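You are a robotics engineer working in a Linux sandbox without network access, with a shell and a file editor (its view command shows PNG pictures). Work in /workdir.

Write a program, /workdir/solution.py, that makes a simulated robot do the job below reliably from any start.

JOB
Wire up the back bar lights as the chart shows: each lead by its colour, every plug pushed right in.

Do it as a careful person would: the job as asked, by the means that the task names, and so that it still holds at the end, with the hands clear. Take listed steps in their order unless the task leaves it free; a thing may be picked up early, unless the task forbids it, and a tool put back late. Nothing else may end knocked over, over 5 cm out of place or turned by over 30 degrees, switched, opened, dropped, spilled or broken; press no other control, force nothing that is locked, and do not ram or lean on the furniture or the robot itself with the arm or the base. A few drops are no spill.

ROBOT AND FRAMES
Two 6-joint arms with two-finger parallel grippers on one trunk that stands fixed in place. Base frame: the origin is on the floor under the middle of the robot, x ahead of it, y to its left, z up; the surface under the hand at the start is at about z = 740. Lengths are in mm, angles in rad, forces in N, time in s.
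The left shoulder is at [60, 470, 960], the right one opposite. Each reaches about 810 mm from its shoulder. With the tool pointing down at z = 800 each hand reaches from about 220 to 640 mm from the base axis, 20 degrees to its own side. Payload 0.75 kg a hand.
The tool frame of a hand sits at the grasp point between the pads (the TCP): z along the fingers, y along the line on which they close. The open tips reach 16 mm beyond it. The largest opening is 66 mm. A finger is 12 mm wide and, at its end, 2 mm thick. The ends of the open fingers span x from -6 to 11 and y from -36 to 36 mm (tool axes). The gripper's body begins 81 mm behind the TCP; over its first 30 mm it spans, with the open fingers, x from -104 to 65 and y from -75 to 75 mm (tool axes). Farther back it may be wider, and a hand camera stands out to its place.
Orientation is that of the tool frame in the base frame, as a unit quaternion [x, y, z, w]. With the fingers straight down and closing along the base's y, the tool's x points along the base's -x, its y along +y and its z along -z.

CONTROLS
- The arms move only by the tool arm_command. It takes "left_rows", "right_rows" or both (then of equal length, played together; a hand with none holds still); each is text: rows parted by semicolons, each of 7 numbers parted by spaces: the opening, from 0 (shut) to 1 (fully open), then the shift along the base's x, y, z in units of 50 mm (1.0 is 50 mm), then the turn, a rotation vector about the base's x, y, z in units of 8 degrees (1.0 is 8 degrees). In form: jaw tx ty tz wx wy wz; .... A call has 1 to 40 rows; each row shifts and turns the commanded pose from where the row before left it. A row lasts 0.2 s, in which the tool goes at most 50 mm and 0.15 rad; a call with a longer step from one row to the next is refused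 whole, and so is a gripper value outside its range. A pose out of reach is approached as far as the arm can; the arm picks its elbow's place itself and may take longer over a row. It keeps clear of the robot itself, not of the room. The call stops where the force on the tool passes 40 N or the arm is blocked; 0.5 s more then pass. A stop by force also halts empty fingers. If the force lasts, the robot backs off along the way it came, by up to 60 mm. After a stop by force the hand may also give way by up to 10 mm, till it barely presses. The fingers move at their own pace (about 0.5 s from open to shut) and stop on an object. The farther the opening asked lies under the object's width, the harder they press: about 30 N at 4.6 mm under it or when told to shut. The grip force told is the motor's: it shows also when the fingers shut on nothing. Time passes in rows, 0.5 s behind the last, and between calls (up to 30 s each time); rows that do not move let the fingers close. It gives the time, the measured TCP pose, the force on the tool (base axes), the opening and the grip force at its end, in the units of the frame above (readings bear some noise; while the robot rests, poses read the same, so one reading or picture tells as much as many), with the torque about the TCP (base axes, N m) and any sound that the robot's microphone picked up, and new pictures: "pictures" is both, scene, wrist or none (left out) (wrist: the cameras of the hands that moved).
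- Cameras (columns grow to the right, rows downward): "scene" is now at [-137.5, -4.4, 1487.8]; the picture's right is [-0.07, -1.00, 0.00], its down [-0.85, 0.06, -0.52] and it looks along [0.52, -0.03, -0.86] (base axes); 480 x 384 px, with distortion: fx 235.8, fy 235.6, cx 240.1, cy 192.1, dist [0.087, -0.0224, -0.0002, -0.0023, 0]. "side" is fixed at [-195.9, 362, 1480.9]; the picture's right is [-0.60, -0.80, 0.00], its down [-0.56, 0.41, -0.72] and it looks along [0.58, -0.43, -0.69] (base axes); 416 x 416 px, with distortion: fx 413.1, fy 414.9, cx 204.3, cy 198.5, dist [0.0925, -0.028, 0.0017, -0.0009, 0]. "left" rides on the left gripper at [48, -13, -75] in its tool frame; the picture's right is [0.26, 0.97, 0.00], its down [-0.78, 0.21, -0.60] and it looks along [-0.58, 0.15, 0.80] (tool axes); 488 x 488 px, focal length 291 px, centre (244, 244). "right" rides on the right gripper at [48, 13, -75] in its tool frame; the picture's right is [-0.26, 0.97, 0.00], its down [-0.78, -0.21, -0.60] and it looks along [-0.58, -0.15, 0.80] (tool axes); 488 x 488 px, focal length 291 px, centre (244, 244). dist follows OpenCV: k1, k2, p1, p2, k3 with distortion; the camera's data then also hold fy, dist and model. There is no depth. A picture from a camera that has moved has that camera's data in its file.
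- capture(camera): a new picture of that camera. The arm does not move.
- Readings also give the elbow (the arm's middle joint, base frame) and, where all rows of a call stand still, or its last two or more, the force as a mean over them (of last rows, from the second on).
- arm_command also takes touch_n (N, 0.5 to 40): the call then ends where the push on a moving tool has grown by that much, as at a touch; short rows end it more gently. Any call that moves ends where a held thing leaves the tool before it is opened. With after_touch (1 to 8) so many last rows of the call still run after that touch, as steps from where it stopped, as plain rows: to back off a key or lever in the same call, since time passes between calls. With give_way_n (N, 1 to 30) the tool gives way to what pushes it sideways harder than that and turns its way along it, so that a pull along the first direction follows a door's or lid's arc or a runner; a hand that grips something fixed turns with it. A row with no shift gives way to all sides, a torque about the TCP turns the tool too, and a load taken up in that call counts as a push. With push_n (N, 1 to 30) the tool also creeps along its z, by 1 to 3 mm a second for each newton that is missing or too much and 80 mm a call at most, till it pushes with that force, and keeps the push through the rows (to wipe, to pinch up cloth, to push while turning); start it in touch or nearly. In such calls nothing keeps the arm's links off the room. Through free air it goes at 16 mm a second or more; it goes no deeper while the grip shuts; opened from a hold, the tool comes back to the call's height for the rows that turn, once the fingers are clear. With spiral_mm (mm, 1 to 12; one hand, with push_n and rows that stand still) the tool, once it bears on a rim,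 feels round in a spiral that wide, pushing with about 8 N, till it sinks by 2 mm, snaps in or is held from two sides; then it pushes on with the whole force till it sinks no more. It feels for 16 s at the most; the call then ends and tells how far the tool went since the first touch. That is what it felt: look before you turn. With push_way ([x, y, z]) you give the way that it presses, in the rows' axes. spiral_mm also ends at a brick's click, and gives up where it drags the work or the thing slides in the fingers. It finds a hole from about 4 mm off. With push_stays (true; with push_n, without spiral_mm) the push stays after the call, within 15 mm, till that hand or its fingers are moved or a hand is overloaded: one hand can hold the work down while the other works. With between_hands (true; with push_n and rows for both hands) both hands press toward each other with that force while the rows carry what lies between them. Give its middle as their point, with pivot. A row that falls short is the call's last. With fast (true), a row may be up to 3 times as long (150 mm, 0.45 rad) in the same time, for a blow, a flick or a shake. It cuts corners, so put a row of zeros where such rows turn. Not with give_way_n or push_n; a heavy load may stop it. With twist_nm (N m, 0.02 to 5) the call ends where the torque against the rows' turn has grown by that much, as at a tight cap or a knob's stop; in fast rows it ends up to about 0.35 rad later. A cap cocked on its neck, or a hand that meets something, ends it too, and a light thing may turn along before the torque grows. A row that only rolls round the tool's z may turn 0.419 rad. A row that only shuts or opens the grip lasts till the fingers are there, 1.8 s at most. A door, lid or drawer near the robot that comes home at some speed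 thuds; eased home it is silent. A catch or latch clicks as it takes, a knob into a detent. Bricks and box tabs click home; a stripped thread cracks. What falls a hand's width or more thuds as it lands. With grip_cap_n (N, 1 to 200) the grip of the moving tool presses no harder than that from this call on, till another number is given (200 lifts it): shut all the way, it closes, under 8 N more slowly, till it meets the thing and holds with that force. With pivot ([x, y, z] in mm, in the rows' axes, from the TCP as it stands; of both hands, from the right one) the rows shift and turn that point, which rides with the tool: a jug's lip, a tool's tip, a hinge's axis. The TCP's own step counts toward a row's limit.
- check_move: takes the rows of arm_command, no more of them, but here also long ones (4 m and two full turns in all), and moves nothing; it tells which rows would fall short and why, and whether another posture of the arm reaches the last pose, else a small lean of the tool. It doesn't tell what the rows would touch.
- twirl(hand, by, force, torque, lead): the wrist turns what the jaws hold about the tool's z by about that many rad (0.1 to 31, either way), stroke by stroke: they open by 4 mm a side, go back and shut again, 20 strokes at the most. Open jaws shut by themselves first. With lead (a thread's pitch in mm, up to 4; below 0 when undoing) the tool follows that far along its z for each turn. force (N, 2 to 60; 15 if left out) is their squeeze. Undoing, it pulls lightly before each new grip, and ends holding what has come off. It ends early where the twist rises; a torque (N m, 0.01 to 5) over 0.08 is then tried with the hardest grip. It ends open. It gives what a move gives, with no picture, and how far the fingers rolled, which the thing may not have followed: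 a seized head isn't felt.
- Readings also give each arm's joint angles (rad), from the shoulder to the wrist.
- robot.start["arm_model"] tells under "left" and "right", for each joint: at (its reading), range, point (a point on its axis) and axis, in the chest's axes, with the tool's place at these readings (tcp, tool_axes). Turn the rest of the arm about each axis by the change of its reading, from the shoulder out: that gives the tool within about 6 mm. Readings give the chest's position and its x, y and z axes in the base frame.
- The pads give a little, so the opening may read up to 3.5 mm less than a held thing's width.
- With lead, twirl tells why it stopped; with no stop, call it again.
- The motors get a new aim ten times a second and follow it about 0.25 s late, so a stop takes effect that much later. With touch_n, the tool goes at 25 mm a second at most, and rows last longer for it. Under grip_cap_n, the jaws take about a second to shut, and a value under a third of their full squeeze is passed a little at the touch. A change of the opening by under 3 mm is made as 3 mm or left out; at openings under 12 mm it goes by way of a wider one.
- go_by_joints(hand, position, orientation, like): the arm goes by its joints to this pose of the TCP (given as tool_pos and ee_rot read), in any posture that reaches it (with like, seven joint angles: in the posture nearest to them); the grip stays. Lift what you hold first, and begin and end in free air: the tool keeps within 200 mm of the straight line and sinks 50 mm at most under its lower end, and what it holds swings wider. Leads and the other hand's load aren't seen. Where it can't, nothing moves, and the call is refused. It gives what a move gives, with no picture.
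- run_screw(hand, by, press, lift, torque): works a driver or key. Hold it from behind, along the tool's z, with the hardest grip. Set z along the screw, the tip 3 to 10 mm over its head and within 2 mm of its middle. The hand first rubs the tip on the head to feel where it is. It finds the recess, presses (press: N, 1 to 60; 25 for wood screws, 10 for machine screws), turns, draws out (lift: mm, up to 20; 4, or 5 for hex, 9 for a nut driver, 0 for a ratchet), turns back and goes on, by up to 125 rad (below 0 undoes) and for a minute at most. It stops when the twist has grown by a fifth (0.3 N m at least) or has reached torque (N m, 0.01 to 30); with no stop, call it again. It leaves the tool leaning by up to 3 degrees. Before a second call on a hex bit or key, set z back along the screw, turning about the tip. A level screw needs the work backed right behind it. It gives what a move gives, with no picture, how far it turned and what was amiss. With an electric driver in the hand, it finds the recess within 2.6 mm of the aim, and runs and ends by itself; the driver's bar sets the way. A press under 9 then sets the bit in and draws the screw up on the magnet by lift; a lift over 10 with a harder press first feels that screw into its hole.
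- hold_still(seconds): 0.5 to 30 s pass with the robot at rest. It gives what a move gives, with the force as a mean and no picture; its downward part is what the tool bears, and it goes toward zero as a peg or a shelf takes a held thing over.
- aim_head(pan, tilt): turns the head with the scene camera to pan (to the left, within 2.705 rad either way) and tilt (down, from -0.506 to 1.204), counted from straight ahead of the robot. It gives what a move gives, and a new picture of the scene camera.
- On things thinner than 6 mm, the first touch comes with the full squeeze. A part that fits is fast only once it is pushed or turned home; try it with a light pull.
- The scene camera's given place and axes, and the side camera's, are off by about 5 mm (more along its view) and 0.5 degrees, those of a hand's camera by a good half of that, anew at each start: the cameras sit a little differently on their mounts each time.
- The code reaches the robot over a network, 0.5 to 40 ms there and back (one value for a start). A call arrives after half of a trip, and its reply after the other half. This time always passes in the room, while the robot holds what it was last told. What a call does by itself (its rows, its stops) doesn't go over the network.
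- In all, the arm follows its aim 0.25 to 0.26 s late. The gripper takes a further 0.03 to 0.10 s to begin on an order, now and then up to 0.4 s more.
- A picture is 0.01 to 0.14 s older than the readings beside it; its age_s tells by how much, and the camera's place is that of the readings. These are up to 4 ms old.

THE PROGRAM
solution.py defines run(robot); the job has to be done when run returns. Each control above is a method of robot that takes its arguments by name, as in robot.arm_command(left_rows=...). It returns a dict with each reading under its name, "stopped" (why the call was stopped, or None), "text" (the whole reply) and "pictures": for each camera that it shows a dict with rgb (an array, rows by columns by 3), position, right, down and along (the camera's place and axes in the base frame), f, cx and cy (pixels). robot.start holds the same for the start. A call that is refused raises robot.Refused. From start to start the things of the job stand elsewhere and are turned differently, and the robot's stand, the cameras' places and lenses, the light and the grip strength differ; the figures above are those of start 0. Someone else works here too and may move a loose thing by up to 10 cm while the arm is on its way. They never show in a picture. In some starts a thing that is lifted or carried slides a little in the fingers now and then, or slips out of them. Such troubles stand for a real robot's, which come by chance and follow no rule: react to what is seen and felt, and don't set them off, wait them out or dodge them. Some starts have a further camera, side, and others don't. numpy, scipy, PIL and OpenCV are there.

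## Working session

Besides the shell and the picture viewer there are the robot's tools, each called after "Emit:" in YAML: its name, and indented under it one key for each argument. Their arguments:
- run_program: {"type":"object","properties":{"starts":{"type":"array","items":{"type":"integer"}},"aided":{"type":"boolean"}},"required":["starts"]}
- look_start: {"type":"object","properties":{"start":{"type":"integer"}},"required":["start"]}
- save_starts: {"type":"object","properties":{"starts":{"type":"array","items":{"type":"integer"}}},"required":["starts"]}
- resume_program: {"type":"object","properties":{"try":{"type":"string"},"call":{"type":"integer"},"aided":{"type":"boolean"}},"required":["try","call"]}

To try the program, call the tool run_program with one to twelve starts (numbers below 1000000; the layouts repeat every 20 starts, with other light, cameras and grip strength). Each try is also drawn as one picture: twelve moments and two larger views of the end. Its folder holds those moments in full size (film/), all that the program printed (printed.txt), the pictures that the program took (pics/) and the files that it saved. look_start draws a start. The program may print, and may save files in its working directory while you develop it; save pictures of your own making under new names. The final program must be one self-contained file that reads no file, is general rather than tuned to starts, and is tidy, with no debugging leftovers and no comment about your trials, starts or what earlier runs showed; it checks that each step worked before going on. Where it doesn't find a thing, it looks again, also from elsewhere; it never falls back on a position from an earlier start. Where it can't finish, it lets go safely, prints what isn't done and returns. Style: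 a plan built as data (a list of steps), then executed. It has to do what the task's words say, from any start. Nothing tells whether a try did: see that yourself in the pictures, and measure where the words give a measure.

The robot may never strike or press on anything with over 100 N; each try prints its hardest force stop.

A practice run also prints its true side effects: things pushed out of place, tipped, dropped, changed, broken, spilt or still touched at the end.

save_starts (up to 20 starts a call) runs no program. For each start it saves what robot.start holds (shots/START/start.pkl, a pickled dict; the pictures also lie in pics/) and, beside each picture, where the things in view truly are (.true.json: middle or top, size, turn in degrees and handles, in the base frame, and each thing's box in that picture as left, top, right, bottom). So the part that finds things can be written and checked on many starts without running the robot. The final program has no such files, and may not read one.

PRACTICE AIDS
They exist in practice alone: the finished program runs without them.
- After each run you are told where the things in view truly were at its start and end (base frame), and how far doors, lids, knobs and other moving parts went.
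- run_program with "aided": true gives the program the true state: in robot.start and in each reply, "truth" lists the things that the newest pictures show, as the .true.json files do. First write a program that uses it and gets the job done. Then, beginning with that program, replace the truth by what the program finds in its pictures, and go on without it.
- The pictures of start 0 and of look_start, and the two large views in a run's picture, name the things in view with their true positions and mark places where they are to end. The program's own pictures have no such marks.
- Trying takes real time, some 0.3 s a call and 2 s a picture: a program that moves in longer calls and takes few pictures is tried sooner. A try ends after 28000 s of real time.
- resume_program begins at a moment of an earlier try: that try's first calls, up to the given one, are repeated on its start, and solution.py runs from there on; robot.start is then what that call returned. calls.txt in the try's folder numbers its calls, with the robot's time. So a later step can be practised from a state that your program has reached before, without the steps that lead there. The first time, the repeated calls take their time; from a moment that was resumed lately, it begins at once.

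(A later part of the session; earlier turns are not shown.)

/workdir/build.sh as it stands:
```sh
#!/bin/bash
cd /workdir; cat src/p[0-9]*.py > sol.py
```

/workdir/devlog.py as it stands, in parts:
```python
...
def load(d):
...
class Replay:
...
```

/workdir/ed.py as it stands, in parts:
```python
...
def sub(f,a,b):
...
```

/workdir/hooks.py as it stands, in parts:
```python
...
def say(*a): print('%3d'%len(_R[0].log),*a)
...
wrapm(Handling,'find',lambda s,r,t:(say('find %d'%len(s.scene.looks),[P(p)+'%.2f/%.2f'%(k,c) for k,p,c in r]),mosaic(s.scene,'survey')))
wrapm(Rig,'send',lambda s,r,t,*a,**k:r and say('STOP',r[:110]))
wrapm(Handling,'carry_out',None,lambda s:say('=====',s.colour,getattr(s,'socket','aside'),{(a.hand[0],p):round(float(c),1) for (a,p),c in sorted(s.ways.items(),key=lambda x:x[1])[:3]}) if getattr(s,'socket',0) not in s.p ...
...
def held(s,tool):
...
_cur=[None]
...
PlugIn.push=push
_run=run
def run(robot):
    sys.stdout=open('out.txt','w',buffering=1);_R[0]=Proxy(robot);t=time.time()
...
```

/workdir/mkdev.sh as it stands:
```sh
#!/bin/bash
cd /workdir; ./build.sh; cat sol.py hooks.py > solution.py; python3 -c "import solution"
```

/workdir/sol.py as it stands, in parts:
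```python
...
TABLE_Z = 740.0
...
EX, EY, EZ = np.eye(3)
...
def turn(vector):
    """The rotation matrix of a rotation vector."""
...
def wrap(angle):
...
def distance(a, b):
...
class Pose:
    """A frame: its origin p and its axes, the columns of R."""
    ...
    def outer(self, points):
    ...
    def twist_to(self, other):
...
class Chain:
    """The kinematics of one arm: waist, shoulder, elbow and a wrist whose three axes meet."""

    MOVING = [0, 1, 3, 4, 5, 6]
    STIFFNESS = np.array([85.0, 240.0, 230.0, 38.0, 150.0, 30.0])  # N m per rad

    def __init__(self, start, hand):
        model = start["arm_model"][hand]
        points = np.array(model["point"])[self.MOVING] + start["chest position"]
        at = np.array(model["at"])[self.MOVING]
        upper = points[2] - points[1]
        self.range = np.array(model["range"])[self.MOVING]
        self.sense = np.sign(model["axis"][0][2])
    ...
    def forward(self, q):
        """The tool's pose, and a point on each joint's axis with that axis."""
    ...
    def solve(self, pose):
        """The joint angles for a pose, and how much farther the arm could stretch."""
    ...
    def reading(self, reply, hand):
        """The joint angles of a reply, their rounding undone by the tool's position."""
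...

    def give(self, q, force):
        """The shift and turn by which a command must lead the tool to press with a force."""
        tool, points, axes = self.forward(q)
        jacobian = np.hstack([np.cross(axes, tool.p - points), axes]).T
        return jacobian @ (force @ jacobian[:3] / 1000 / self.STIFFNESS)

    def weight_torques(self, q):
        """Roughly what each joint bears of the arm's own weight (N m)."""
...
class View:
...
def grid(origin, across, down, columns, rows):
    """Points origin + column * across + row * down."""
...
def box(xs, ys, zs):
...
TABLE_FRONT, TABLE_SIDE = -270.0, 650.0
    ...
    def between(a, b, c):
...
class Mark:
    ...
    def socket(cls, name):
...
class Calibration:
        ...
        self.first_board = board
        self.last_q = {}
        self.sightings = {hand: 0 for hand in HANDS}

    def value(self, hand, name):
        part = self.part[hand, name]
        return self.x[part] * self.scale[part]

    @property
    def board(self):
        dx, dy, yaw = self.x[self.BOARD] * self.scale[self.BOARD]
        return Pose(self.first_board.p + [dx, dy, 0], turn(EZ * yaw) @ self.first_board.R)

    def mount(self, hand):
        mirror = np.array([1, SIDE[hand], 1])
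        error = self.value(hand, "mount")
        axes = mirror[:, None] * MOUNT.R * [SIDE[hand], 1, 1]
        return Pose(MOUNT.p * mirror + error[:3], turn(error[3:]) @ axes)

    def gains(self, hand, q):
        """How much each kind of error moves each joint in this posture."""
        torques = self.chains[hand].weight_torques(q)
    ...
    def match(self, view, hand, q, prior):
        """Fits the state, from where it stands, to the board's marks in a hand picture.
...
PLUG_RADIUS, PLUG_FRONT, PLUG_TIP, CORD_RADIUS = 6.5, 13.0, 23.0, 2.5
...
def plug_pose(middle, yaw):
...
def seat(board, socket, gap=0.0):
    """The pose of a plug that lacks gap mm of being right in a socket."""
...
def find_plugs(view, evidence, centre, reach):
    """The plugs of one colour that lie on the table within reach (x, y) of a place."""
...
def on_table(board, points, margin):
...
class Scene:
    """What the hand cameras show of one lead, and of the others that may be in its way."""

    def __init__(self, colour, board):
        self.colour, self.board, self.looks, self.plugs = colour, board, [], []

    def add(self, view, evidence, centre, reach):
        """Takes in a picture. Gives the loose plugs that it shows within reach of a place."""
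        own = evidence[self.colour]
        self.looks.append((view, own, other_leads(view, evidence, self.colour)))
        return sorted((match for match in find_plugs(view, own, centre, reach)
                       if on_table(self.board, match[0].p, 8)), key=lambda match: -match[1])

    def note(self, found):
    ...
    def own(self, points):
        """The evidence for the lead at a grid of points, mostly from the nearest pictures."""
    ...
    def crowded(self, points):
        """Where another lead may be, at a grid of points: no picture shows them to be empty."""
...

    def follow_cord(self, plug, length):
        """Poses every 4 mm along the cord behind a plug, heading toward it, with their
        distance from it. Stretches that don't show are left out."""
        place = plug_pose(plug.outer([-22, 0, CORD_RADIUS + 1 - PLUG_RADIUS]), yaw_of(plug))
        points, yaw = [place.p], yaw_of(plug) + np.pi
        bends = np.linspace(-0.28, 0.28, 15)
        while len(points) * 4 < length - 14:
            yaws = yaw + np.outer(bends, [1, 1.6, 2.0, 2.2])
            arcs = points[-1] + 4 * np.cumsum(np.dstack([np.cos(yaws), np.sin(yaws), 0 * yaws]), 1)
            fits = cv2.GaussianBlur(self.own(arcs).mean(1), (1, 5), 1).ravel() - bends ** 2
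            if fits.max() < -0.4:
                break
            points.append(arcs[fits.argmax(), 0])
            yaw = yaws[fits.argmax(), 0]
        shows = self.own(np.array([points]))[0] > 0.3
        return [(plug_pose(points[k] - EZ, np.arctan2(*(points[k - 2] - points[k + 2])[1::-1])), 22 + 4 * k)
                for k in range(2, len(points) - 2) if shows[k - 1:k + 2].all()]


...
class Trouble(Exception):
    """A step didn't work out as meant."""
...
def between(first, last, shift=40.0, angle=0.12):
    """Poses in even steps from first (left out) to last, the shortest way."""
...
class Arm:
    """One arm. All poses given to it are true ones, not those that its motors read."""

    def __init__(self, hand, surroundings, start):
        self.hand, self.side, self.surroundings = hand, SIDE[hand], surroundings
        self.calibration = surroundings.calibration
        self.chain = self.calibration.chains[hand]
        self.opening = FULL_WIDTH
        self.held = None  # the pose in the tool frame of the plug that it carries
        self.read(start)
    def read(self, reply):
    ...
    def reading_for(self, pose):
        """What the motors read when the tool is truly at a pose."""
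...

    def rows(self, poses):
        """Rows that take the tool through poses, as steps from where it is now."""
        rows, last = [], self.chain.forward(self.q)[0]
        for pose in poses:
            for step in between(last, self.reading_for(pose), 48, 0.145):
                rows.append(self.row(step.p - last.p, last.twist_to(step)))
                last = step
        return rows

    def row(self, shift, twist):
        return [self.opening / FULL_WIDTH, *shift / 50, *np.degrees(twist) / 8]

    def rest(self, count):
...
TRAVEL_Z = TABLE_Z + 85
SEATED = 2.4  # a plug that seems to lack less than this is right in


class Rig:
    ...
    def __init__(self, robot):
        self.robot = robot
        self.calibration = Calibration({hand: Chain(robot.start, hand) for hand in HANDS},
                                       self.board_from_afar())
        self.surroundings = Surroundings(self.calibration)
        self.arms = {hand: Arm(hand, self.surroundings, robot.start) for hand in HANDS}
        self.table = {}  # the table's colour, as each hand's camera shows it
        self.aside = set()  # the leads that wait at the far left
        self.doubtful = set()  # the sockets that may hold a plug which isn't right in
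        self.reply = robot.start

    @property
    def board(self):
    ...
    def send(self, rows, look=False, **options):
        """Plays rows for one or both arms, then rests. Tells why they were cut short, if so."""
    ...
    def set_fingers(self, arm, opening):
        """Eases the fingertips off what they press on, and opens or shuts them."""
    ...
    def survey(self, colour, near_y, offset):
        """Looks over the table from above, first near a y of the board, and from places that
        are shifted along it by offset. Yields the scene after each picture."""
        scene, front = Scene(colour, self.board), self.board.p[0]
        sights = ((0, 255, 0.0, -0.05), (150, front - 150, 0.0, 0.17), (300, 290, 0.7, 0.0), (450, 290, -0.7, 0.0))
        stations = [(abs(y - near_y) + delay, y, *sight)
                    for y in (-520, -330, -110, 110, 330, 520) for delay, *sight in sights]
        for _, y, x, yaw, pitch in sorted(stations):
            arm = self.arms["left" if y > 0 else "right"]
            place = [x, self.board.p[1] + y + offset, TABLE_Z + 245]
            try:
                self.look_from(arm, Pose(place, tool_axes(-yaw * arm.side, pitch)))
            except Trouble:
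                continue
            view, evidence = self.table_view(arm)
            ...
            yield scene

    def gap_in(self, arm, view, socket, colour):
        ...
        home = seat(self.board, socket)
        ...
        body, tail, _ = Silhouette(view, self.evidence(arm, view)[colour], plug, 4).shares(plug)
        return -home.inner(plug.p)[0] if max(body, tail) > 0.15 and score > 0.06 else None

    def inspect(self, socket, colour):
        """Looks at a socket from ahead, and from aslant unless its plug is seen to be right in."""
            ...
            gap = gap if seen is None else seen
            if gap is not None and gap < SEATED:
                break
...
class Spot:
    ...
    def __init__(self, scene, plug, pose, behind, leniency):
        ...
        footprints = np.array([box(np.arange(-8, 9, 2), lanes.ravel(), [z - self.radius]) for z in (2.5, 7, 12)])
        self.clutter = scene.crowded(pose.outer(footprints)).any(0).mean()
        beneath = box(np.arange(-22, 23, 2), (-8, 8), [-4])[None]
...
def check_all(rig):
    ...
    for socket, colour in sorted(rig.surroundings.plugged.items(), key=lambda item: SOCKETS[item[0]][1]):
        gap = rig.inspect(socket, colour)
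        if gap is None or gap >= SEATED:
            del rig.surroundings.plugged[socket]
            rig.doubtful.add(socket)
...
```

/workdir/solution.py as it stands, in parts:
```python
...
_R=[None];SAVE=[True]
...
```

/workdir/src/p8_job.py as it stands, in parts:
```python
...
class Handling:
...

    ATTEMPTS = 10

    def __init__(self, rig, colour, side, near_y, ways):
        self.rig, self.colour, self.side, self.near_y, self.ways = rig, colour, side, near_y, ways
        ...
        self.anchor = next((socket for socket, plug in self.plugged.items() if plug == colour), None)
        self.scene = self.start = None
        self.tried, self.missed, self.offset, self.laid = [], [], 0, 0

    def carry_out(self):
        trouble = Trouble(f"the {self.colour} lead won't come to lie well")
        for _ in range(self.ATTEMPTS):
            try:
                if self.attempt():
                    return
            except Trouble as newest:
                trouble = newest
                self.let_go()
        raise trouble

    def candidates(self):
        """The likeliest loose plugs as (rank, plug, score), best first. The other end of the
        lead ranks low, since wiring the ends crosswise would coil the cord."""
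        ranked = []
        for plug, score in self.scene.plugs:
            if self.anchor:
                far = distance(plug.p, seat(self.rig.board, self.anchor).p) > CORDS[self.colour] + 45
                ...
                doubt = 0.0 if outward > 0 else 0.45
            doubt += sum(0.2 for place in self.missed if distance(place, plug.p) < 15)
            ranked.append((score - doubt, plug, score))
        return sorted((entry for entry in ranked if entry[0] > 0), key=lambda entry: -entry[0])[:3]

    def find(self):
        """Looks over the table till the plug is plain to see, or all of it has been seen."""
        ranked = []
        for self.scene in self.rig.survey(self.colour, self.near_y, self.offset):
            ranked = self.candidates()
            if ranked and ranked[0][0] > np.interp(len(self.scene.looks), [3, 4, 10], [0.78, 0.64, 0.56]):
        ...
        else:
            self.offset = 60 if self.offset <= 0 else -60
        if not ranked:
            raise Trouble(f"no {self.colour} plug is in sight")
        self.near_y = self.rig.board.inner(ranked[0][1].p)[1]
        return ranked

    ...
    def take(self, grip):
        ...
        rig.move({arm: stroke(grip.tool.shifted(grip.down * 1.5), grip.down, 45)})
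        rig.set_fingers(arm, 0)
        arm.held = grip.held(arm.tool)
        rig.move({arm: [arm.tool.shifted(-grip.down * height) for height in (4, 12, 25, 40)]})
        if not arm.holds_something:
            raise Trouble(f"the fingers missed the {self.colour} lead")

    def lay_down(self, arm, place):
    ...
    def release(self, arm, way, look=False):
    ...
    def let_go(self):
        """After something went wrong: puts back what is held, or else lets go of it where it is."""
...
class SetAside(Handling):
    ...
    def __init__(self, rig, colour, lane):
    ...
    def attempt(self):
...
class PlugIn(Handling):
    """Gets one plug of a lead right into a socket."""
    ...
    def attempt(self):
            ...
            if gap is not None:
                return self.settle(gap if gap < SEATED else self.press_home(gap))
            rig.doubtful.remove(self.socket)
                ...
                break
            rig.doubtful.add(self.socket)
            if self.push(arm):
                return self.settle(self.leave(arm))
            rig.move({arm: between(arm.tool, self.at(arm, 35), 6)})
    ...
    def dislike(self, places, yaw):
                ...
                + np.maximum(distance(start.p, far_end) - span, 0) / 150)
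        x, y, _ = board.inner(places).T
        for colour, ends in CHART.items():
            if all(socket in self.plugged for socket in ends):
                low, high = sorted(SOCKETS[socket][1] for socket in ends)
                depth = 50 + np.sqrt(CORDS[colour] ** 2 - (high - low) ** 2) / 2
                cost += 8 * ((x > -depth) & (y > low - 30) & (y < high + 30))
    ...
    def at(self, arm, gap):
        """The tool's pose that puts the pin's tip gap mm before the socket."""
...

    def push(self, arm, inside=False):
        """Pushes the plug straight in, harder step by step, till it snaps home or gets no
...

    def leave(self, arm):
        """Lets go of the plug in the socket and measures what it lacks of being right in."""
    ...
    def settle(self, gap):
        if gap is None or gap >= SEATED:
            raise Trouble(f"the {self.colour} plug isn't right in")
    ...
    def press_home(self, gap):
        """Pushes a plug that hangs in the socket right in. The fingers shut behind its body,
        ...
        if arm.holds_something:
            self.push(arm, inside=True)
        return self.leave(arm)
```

```bash
cd /workdir && ./build.sh && cat > t_lead.py <<'E'
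import sys,numpy as np,sol as S,re
from devlog import *
np.set_printoptions(precision=2,suppress=True,linewidth=190)
def series(d,h):
    st,C=load(d);C=[c for c in C if c[0]=='call'];ch=S.Chain(st,h);q=ch.reading(st,h);cmd=ch.forward(q)[0];out=[]
    for i,(_,n,k,r) in enumerate(C):
        if not isinstance(r,dict) or h+'_tool_pos' not in r: out.append(None);continue
        q=ch.reading(r,h);T,pts,ax=ch.forward(q)
        if h+'_rows' in k:
            for row in k[h+'_rows'].split(';'):
                v=np.array(row.split(),float);cmd=S.Pose(cmd.p+50*v[1:4],S.turn(np.radians(8*v[4:]))@cmd.R)
        if r['stopped']: cmd=T
        J=np.hstack([np.cross(ax,T.p-pts)/1000,ax])
        tau=-J@np.r_[r[h+'_ft_force'],r[h+'_moment']]
        out.append((q,S.wrap(ch.solve(cmd)[0]-q),tau,ch.weight_torques(q),cmd.p-T.p,np.array(r[h+'_ft_force']),h+'_rows' in k,bool(r['stopped'])))
    return ch,out
if __name__=='__main__':
    d,h,a,b=sys.argv[1],sys.argv[2],int(sys.argv[3]),int(sys.argv[4])
    ch,o=series(d,h)
    for i in range(a,b+1):
        q,e,tau,w,l,F,_,_=o[i-1];print(i,'e mrad',(e*1000).round(0),'tau',tau,'lead',l.round(0),'F',F.round(0))
E
python3 t_lead.py runs/013_start24 left 196 227
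```

```text
196 e mrad [ -3. -28.   3.   8. -18.  -6.] tau [ 0.04 -2.1  -0.78 -0.12  0.7  -0.06] lead [ 4. -6.  8.] F [-0.  0. -7.]
197 e mrad [ -5.  -0. -19.  13.  10. -14.] tau [ 0.33 -0.64 -3.22 -0.05 -1.96  0.02] lead [ 3. -3.  5.] F [-6. 11.  2.]
198 e mrad [ -5.  -4. -12.  11.   6.  -6.] tau [ 0.34 -0.35 -3.2  -0.11 -2.14  0.02] lead [ 3. -2.  6.] F [-7. 12.  3.]
199 e mrad [ -3.  -5. -10.   6.   4.  -5.] tau [ 0.16 -1.79 -3.79 -0.15 -2.17  0.06] lead [ 3. -2.  6.] F [-7. 11.  0.]
200 e mrad [-2. -7. -6.  2.  0. -2.] tau [ 0.12 -0.91 -3.48 -0.15 -2.24  0.04] lead [ 2. -2.  6.] F [-8. 11.  2.]
201 e mrad [-3. -6. -7.  9. -0. -5.] tau [ 0.62 -0.74 -3.24 -0.15 -2.19 -0.03] lead [ 2. -2.  6.] F [-7. 11.  2.]
202 e mrad [ -5.  -3. -13.  13.   1.  -8.] tau [ 0.74 -1.48 -3.49 -0.15 -2.22 -0.04] lead [ 3. -3.  6.] F [-6. 10.  1.]
203 e mrad [ -7.  -5.  -8.  16.  -1. -12.] tau [ 0.36 -0.74 -3.3  -0.14 -2.19  0.02] lead [ 3. -2.  5.] F [-7. 11.  2.]
204 e mrad [-15.  -4. -13.   5.   1.  -6.] tau [-0.66  0.37 -2.41 -0.19 -2.09  0.05] lead [9. 2. 6.] F [-8.  8.  4.]
205 e mrad [-26.  -4. -12.  -3.  -4.  -2.] tau [-1.49 -0.59 -3.46 -0.62 -2.34 -0.01] lead [15.  5.  7.] F [-11.  10.   3.]
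206 e mrad [-37.  -6. -18.  -8.  -7.  -1.] tau [-2.61 -2.09 -4.65 -1.01 -2.88 -0.01] lead [23.  8. 10.] F [-13.  10.   1.]
207 e mrad [-49.  -5. -26. -11.  -4.  -6.] tau [-2.96 -1.46 -4.46 -1.25 -3.05 -0.12] lead [30. 11. 12.] F [-14.  10.   3.]
208 e mrad [  1. -13.   4.   5.  -2.  -6.] tau [-0.54  2.4   3.57  0.03  2.01 -0.08] lead [-1. -2.  6.] F [ 5. -9.  1.]
209 e mrad [  1. -12.  -4.   5.   0.  -1.] tau [-0.99  1.16  2.14  0.02  1.17  0.06] lead [ 1. -4.  9.] F [ 3. -7.  0.]
210 e mrad [  5. -34.   2.   6.   8.   0.] tau [-0.89 -0.34  3.22  0.06  2.86  0.05] lead [-2. -4. 19.] F [  7. -12.  -4.]
211 e mrad [-5. -8. 10. -1. -1. -4.] tau [-0.25 -0.15  0.64 -0.12  0.83  0.  ] lead [-2.  2. -1.] F [ 2. -2. -2.]
212 e mrad [-5. -8. 10. -0. -4. -4.] tau [-0.22  0.06  0.86 -0.11  0.77 -0.  ] lead [-2.  2. -1.] F [ 2. -2. -1.]
213 e mrad [-4. -8. 10. -1. -5. -4.] tau [-0.11  0.12  0.88 -0.06  0.7   0.01] lead [-1.  2. -1.] F [ 2. -1. -0.]
214 e mrad [-3. -8. 10. -1. -6. -4.] tau [ 0.04 -0.04  0.75  0.07  0.75  0.02] lead [-1.  2. -1.] F [ 3. -1. -1.]
215 e mrad [ -3.  -4. -10.   7.  -6.  -8.] tau [-0.07  0.19 -2.29 -0.22 -1.82  0.02] lead [ 3. -4.  5.] F [-6.  8.  3.]
216 e mrad [ -3.  -2. -14.   8.  -1.  -7.] tau [ 0.68 -0.12 -2.43 -0.16 -1.9  -0.05] lead [ 3. -4.  6.] F [-5.  8.  3.]
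217 e mrad [ -5.  -1. -18.  10.   5.  -8.] tau [ 0.6   0.42 -2.34 -0.13 -1.96 -0.04] lead [ 4. -3.  6.] F [-5.  9.  4.]
218 e mrad [ -4.  -2. -17.   8.   6.  -7.] tau [ 0.39 -0.14 -2.12 -0.03 -1.6   0.03] lead [ 4. -3.  6.] F [-4.  7.  3.]
219 e mrad [-18.  -3. -16.  -0.  -1. -14.] tau [-1.25  0.83 -1.16 -0.44 -1.18 -0.07] lead [12.  1.  7.] F [-6.  4.  4.]
220 e mrad [-25.  -3. -22.  -5.  -5. -12.] tau [-2.26 -0.8  -4.15 -1.04 -2.62 -0.11] lead [17.  2. 10.] F [-12.  11.   4.]
221 e mrad [-44.  -7. -18.  -6.  -8. -21.] tau [-2.32 -0.91 -5.03 -1.24 -3.03 -0.19] lead [26.  8. 11.] F [-15.  14.   4.]
222 e mrad [-67.  -6. -21. -10.  -8. -26.] tau [-4.16 -1.67 -4.96 -1.61 -2.66 -0.17] lead [38. 16. 11.] F [-16.  11.   2.]
223 e mrad [-83.  -4. -25. -15.  -7. -17.] tau [-5.54 -0.81 -3.48 -1.63 -2.   -0.08] lead [46. 22. 12.] F [-16.   5.   3.]
224 e mrad [-93.  -5. -30. -17.  -9. -20.] tau [-5.99 -1.94 -6.53 -2.21 -3.54 -0.16] lead [52. 25. 14.] F [-22.  14.   4.]
225 e mrad [-116.   -6.  -32.  -24.   -8.  -15.] tau [-7.16 -2.55 -7.91 -2.34 -4.2   0.01] lead [64. 34. 16.] F [-27.  17.   4.]
226 e mrad [ 0.  0.  0.  0. -0.  0.] tau [-1.06  2.69  3.73  0.08  1.81 -0.1 ] lead [0. 0. 0.] F [  4. -10.   2.]
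227 e mrad [-1.  0. -0. -2. -2. 11.] tau [-0.27 -0.78 -0.53 -0.13  0.06 -0.02] lead [1. 0. 0.] F [-1.  1. -2.]
```

```bash
cd /workdir && cat > t_stiff.py <<'E'
from t_lead import *
import glob
for d in ('runs/013_start13','runs/013_start24','runs/013_start17','runs/012_start1','runs/012_start9'):
    L=open(d+'/out.txt').read().split('\n');P=[(int(l.split()[0]),int(L[i+1 if 'SNAP' in L[i+1] else i+2].split()[0])) for i,l in enumerate(L) if 'push from' in l]
    for h in S.HANDS:
        ch,o=series(d,h);X=[];Y=[]
        for a,b in P:
            s=[x for x in o[a:b-1] if x and x[6] and not x[7]]
            if len(s)>3:
                e=np.array([x[1] for x in s]);t=np.array([x[2] for x in s]);X.append(e-e.mean(0));Y.append(t-t.mean(0))
        X=np.vstack(X);Y=np.vstack(Y);k=(X*Y).sum(0)/(X*X).sum(0);r=(X*Y).sum(0)/np.sqrt((X*X).sum(0)*(Y*Y).sum(0))
        print(d[5:],h[0],len(X),'K',k.round(0),'r',r,'sd e',(X.std(0)*1e3).round(0))
E
python3 t_stiff.py
```

```text
013_start13 l 158 K [ 69. 193. 241.  68.  89.   5.] r [0.99 0.65 0.74 0.95 0.61 0.31] sd e [28.  3.  6.  9.  5.  4.]
013_start13 r 200 K [ 72. 208. 230.  67.  88.   9.] r [0.99 0.74 0.74 0.96 0.64 0.43] sd e [29.  3.  5. 11.  5.  3.]
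013_start24 l 289 K [ 71. 216. 256.  61.  84.   5.] r [0.99 0.64 0.81 0.94 0.55 0.28] sd e [29.  3.  6. 11.  5.  4.]
013_start24 r 178 K [ 72. 162. 220.  62.  57.   5.] r [0.99 0.64 0.69 0.93 0.46 0.32] sd e [32.  4.  5. 10.  6.  5.]
013_start17 l 75 K [ 71. 196. 296.  64.  99.   7.] r [0.98 0.75 0.91 0.94 0.75 0.28] sd e [20.  3.  6.  8.  6.  3.]
013_start17 r 86 K [ 64. 240. 251.  57.  82.   7.] r [0.96 0.67 0.8  0.88 0.53 0.45] sd e [17.  3.  6.  7.  4.  4.]
012_start1 l 57 K [ 69. 222. 278.  56. 109.   3.] r [0.98 0.87 0.91 0.97 0.83 0.17] sd e [22.  4.  7. 12.  6.  4.]
012_start1 r 57 K [ 65. 264. 288.  65. 131.   7.] r [0.98 0.78 0.94 0.96 0.73 0.37] sd e [23.  4.  9. 11.  5.  4.]
012_start9 l 61 K [ 71. 283. 241.  62. 116.   1.] r [0.98 0.73 0.87 0.89 0.84 0.08] sd e [23.  4.  9.  8.  9.  4.]
012_start9 r 57 K [ 70. 263. 251.  51. 111.   3.] r [0.99 0.82 0.87 0.88 0.9  0.2 ] sd e [28.  4.  9. 10. 10.  6.]
```

```bash
cd /workdir && cp -r src src_013 && cat ed.py && cat > e1.py <<'E'
from ed import *
sub('p1','[85.0, 240.0, 230.0, 38.0, 150.0, 30.0]','[70.0, 230.0, 230.0, 60.0, 110.0, 30.0]')
sub('p1','''    def give(self, q, force):
        """The shift and turn by which a command must lead the tool to press with a force."""
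        tool, points, axes = self.forward(q)
        jacobian = np.hstack([np.cross(axes, tool.p - points), axes]).T
        return jacobian @ (force @ jacobian[:3] / 1000 / self.STIFFNESS)
''','''    def pressing(self, q, force):
        """The pose to command, so that the tool stays where it is and presses with a force."""
        tool, points, axes = self.forward(q)
        return self.forward(q + np.cross(axes, tool.p - points) @ force / 1000 / self.STIFFNESS)[0]

    def give(self, q, force):
        """The shift and turn by which that pose leads the tool."""
        tool, lead = self.forward(q)[0], self.pressing(q, force)
        return np.r_[lead.p - tool.p, tool.twist_to(lead)]
''')
sub('p5','''    def rows(self, poses):
        """Rows that take the tool through poses, as steps from where it is now."""
        rows, last = [], self.chain.forward(self.q)[0]
        for pose in poses:
            for step in between(last, self.reading_for(pose), 48, 0.145):
                rows.append(self.row(step.p - last.p, last.twist_to(step)))
                last = step
        return rows
''','''    def rows(self, poses):
        """Rows that take the tool through poses, as steps from where it is now."""
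        return self.steps(self.reading, map(self.reading_for, poses))

    def steps(self, last, commands):
        rows = []
        for command in commands:
            for step in between(last, command, 48, 0.145):
                rows.append(self.row(step.p - last.p, last.twist_to(step)))
                last = step
        return rows
''')
sub('p5','''    @property
    def holds_something''','''    @property
    def reading(self):
        return self.chain.forward(self.q)[0]

    @property
    def holds_something''')
sub('p5','''"""One arm. All poses given to it are true ones, not those that its motors read."""''','''"""One arm. Its tool is where the hand truly is, its reading where the motors put it."""''')
# scene
sub('p4','''    def __init__(self, colour, board):
        self.colour, self.board, self.looks, self.plugs = colour, board, [], []
''','''    def __init__(self, colour, board, plugged):
        self.colour, self.board, self.looks, self.plugs = colour, board, [], []
        self.wired = [seat(board, socket).p for socket in plugged]
''')
sub('p4','on_table(self.board, match[0].p, 8)','on_table(self.board, match[0].p, -15)')
sub('p4','''    def follow_cord(self, plug, length):''','''    def overhead(self, pose):
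        """The share of the space over a place that is taken by the arch of a wired lead's cord."""
        if all(distance(pose.p, plug) > 150 for plug in self.wired):
            return 0.0
        patch = pose.outer(box(np.arange(-16, 13, 2), np.arange(-16, 17, 2), [0])) * [1, 1, 0]
        return self.crowded(np.array([patch + EZ * (TABLE_Z + z) for z in (17, 21, 25, 29)])).any(0).mean()

    def last_seen(self, origin):
        """A stand-in for a plug that doesn't show: the cord's farthest end from a place."""
        cells = self.board.outer(grid([-10, TABLE_SIDE - 10, CORD_RADIUS], -2 * EY, -2 * EX, 640, 122))
        _, labels, boxes, _ = cv2.connectedComponentsWithStats(np.uint8(self.own(cells) > 0.3))
        cord = cells[(labels > 0) & (np.hypot(*boxes.T[2:4]) > 20)[labels]]
        if len(cord) == 0:
            return None
        end = cord[np.argmax(distance(cord, origin))]
        inner = cord[distance(cord, end) < 30].mean(0)
        return plug_pose((end + inner) / 2 + EZ * (PLUG_RADIUS - CORD_RADIUS), np.arctan2(*(end - inner)[1::-1]))

    def follow_cord(self, plug, length):''')
sub('p7','self.clutter = scene.crowded(pose.outer(footprints)).any(0).mean()','self.clutter = scene.crowded(pose.outer(footprints)).any(0).mean() + scene.overhead(pose)')
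sub('p6','Scene(colour, self.board), self.board.p[0]','Scene(colour, self.board, self.surroundings.plugged), self.board.p[0]')
sub('p6','''SEATED = 2.4  # a plug that seems to lack less than this is right in
''','''HANGING_GAP = 4.5  # what a plug lacks of being right in until it snaps home
''')
sub('p6','''        self.reply = robot.start

''','''        self.snapped = set()  # the sockets in which a plug was heard to snap home
        self.reply = robot.start

''')
sub('p6','''        return -home.inner(plug.p)[0] if max(body, tail) > 0.15 and score > 0.06 else None
''','''        if max(body, tail) < 0.15:
            return None
        return -home.inner(plug.p)[0] if score > 0.12 else HANGING_GAP

    def is_home(self, socket, gap):
        """A picture can be off by two mm, so it has to be clearer where no snap was heard."""
        return gap is not None and gap < (2.6 if socket in self.snapped else 1.0)
''')
sub('p6','if gap is not None and gap < SEATED:','if self.is_home(socket, gap):')
sub('p9','''        gap = rig.inspect(socket, colour)
        if gap is None or gap >= SEATED:
''','''        if not rig.is_home(socket, rig.inspect(socket, colour)):
''')
# job
sub('p8','''        self.scene = self.start = None
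        self.tried, self.missed, self.offset, self.laid = [], [], 0, 0
''','''        self.scene = self.start = self.stand_in = None
        self.tried, self.missed, self.searches, self.laid = [], [], 0, 0
''')
sub('p8','''        for _ in range(self.ATTEMPTS):
            try:
                if self.attempt():
                    return
            except Trouble as newest:
                trouble = newest
                self.let_go()
''','''        for _ in range(self.ATTEMPTS):
            try:
                if self.attempt():
                    return
            except Trouble as newest:
                trouble = newest
                self.let_go()
            if self.searches == len(self.OFFSETS):
                break
''')
sub('p8','''    ATTEMPTS = 10
''','''    ATTEMPTS = 10
    OFFSETS = (0, 60, -60, 30, -30)  # each search of the whole table looks from other places
''')
sub('p8','''        ranked = []
        for plug, score in self.scene.plugs:
            if self.anchor:''','''        ranked = []
        for plug, score in self.scene.plugs:
            if self.anchor:''')
sub('p8','''            doubt += sum(0.2 for place in self.missed if distance(place, plug.p) < 15)
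            ranked.append((score - doubt, plug, score))
        return sorted((entry for entry in ranked if entry[0] > 0), key=lambda entry: -entry[0])[:3]
''','''            ranked.append((score - doubt, plug, score))
        if self.stand_in:
            ranked.append((0.55, self.stand_in, 0.0))
        ranked = [(rank - sum(0.2 for place in self.missed if distance(place, plug.p) < 15), plug, score)
                  for rank, plug, score in ranked]
        return sorted((entry for entry in ranked if entry[0] > 0), key=lambda entry: -entry[0])[:3]
''')
sub('p8','''        """Looks over the table till the plug is plain to see, or all of it has been seen."""
        ranked = []
        for self.scene in self.rig.survey(self.colour, self.near_y, self.offset):
''','''        """Looks over the table till the plug is plain to see. One that is hidden or hangs over
        the edge has to be drawn out by its cord."""
        board, self.stand_in = self.rig.board, None
        for self.scene in self.rig.survey(self.colour, self.near_y, self.OFFSETS[self.searches]):
''')
sub('p8','''            self.offset = 60 if self.offset <= 0 else -60
        if not ranked:
            raise Trouble(f"no {self.colour} plug is in sight")
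        self.near_y = self.rig.board.inner(ranked[0][1].p)[1]
''','''            self.searches += 1
            if self.scene is None:
                raise Trouble("the hands can't get a view of the table")
            self.stand_in = self.scene.last_seen(seat(board, self.anchor).p if self.anchor
                                                 else board.outer([0, -2000 * self.side, 0]))
            ranked = self.candidates()
        if not ranked:
            raise Trouble(f"no {self.colour} plug is in sight")
        self.near_y = board.inner(ranked[0][1].p)[1]
''')
sub('p8','''        rig.set_fingers(arm, 0)
        arm.held = grip.held(arm.tool)
''','''        rig.set_fingers(arm, 0)
        if grip.spot.on_plug and arm.width < PLUG_RADIUS:
            self.release(arm, -grip.down)
            raise Trouble(f"the fingers missed the {self.colour} plug")
        arm.held = grip.held(arm.tool)
''')
sub('p8','return self.settle(gap if gap < SEATED else self.press_home(gap))','return self.settle(gap if rig.is_home(self.socket, gap) else self.press_home(gap))')
sub('p8','''            rig.doubtful.add(self.socket)
            if self.push(arm):''','''            rig.doubtful.add(self.socket)
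            rig.snapped.discard(self.socket)
            if self.push(arm):''')
sub('p8','''        x, y, _ = board.inner(places).T
        for colour''','''        x, y, _ = board.inner(places).T
        if start is self.stand_in:
            cost += np.maximum(230 - moved, 0) / 15 + np.maximum(-110 - x, 0) / 10
            return np.where(span > distance(start.p, far_end), np.inf, cost)
        for colour''')
s=open('src/p8_job.py').read()
a=s.index('    def push(self, arm, inside=False):');b=s.index('    def leave(self, arm):')
s=s[:a]+'''    def press(self, arm, rows):
        """Plays rows and listens for the plug's snap. Tells why they were cut short, if so."""
        stopped = self.rig.send({arm: rows})
        if "snap" in str(self.rig.reply.get("heard")):
            self.rig.snapped.add(self.socket)
        return stopped

    def push(self, arm):
        """Pushes the plug straight in, harder step by step, till it snaps home or gets no
        farther. Tells whether its pin got into the socket."""
        rig, way = self.rig, self.rig.board.R[:, 0]
        first, idle, sent, depths = arm.tool, arm.force, np.zeros(6), []
        for _ in range(30):
            tool, target, load = arm.tool, self.at(arm, 0), arm.force - idle
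            miss = (target * arm.held).p - (tool * arm.held).p
            depth, thrust, snapped = -miss @ way, -load @ way, self.socket in rig.snapped
            depths.append(depth)
            at_rim = len(depths) > 3 and depth < min(5, depths[-4] + 0.6) and thrust > 10
            if at_rim or thrust > 32 or depth > 15:
                break
            aside, force = miss + depth * way, 2.0 * way * (depth > 0)
            if depth > 3:  # the socket guides the pin now, so the hand yields to it
                aside *= 1 - 1 / max(np.linalg.norm(aside), 1)
                force += 0.35 * (load + thrust * way)
            step = np.r_[1.2 * way + np.clip(0.7 * aside, -1.5, 1.5), 0.6 * tool.twist_to(target)]
            step += arm.chain.give(arm.q, force)
            sent += step
            if self.press(arm, [arm.row(step[:3], step[3:])]):
                return self.socket in rig.snapped or depth > 4
            if snapped:
                break
        lead = sent - np.r_[arm.tool.p - first.p - 3 * way, first.twist_to(arm.tool)]
        self.press(arm, [arm.row(-lead[:3] / 3, -lead[3:] / 3)] * 3)
        return self.socket in rig.snapped or depth > 5

    def waggle_in(self, arm):
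        """Presses ever harder on a plug, and waggles it so that it can't jam, till it snaps home."""
        way, command = self.rig.board.R[:, 0], arm.reading
        circle = [6 * np.array([0, np.cos(angle), np.sin(angle)]) for angle in np.linspace(0, 2 * np.pi, 7)]
        for thrust in (12, 18, 24, 36):
            pressing = arm.chain.pressing(arm.q, thrust * way)
            stopped = self.press(arm, arm.steps(command, [pressing, *map(pressing.shifted, circle), pressing]))
            command = arm.reading if stopped else pressing
            if "snap" in str(self.rig.reply.get("heard")):
                break
        self.press(arm, arm.steps(command, [arm.reading] * 2))

'''+s[b:]
open('src/p8_job.py','w').write(s)
sub('p8','if gap is None or gap >= SEATED:','if not self.rig.is_home(self.socket, gap):')
sub('p8','self.push(arm, inside=True)','self.waggle_in(arm)')
sub('h','''_run=run
''','''_wag=PlugIn.waggle_in
def wag(s,arm):
    _cur[0]=(s,arm,[]);say('waggle from',arm.hand,arm.tool.p-s.at(arm,0).p,arm.force,'w',arm.width)
    try: _wag(s,arm)
    finally: tr=_cur[0][2];_cur[0]=None
    say('   ','WSNAP' if '*' in ''.join(tr) else 'WNOSNAP',' '.join(tr))
PlugIn.waggle_in=wag
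_run=run
''')
sub('h',"r and say('STOP',r[:110])","r and say('STOP',r.replace('the force on the tool passed its limit','force').split('(the read')[0].split('; the comm')[0][11:110])")
E
python3 e1.py && ./mkdev.sh && grep -n "SEATED" src/* hooks.py
```

```text
import glob
P={f.split('/')[-1][:2]:f for f in glob.glob('/workdir/src/p*.py')}
P['h']='/workdir/hooks.py'
def sub(f,a,b):
    f=P[f];s=open(f).read();assert s.count(a)==1,(f,a,s.count(a));open(f,'w').write(s.replace(a,b))
```

```bash
cd /workdir && cat > mkstress.sh <<'E'
#!/bin/bash
cd /workdir; ./mkdev.sh; sed -i 's/if at_rim or thrust > 32 or depth > 15:/if at_rim or thrust > 32 or depth > 5.3:/' solution.py; grep -c "depth > 5.3" solution.py
E
chmod +x mkstress.sh; cat > t_rep.py <<'E'
import sys,os,io; sys.path.insert(0,'/workdir')
import solution as S
from devlog import *
os.makedirs('/workdir/v/off',exist_ok=True);d=os.path.abspath(sys.argv[1]);os.chdir('/workdir/v/off')
a,b=int(sys.argv[2]),int(sys.argv[3])
R=Replay(d);S._R[0]=R;R.calls=R.calls[:b]
say=S.say;S.say=lambda *x:len(R.log)>=a and say(*x)
try: S._run(R)
except End: pass
E
python3 t_rep.py runs/013_start18 58 64 | cut -c1-200; python3 t_rep.py runs/013_start16 40 75 | cut -c1-200
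```

```text
DIVERGED at 58 arm_command arm_command
 40 find 2 ['(357,694,91°)0.91/0.91']
 40 ===== yellow shelf light {('r', 30): 1.4, ('r', 35): 1.4, ('r', 25): 1.4}
 46 find 4 ['(276,-21,-113°)0.99/0.99', '(264,-224,-82°)0.71/0.71', '(265,-341,-78°)0.57/0.57']
 46 choose 0s right behind 3 pitch 15 roll -10 FIT clutter 0.00 cost 2.5 plug (276,-21,-113°)
 48 TROUBLE in close_in : the right hand didn't get where it was sent
DIVERGED at 51 arm_command arm_command
```

```bash
cd /workdir && python3 - <<'E'
from ed import *
sub('p4','''        return sorted((match for match in find_plugs(view, own, centre, reach)
                       if on_table(self.board, match[0].p, -15)), key=lambda match: -match[1])
''','''        found = [(plug, score if on_table(self.board, plug.p, 5) else score - 0.2)
                 for plug, score in find_plugs(view, own, centre, reach) if on_table(self.board, plug.p, -4)]
        return sorted(found, key=lambda match: -match[1])
''')
E
./mkstress.sh; python3 t_rep.py runs/013_start18 58 64 | cut -c1-200; python3 t_rep.py runs/013_start16 41 47 | cut -c1-200; head -1 runs/013_start16/out.txt
```

```text
1
 58 gap shelf light 0.5 [-0.5  0.3  0. ] 0.28 [ 51  86 -42] 7
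 58 ===== red menu light {('r', 20): 0.5, ('r', 15): 0.8, ('r', 25): 0.8}
 62 find 4 ['(377,-157,-87°)0.75/0.75']
 62 choose 0s right behind 46 pitch 0 roll 0 rev relay clutter 0.00 cost 11.2 plug (377,-157,-87°)
 63 TROUBLE in close_in : the right hand didn't get where it was sent
 42 find 1 ['(276,-21,-113°)0.79/0.79']
 42 choose 0s right behind 3 pitch 15 roll -10 FIT clutter 0.00 cost 2.5 plug (276,-21,-113°)
 43 TROUBLE in close_in : the right hand didn't get where it was sent
DIVERGED at 45 arm_command arm_command
  9 board [538.4 106.9 740. ] {'left': 8, 'right': 6}
```

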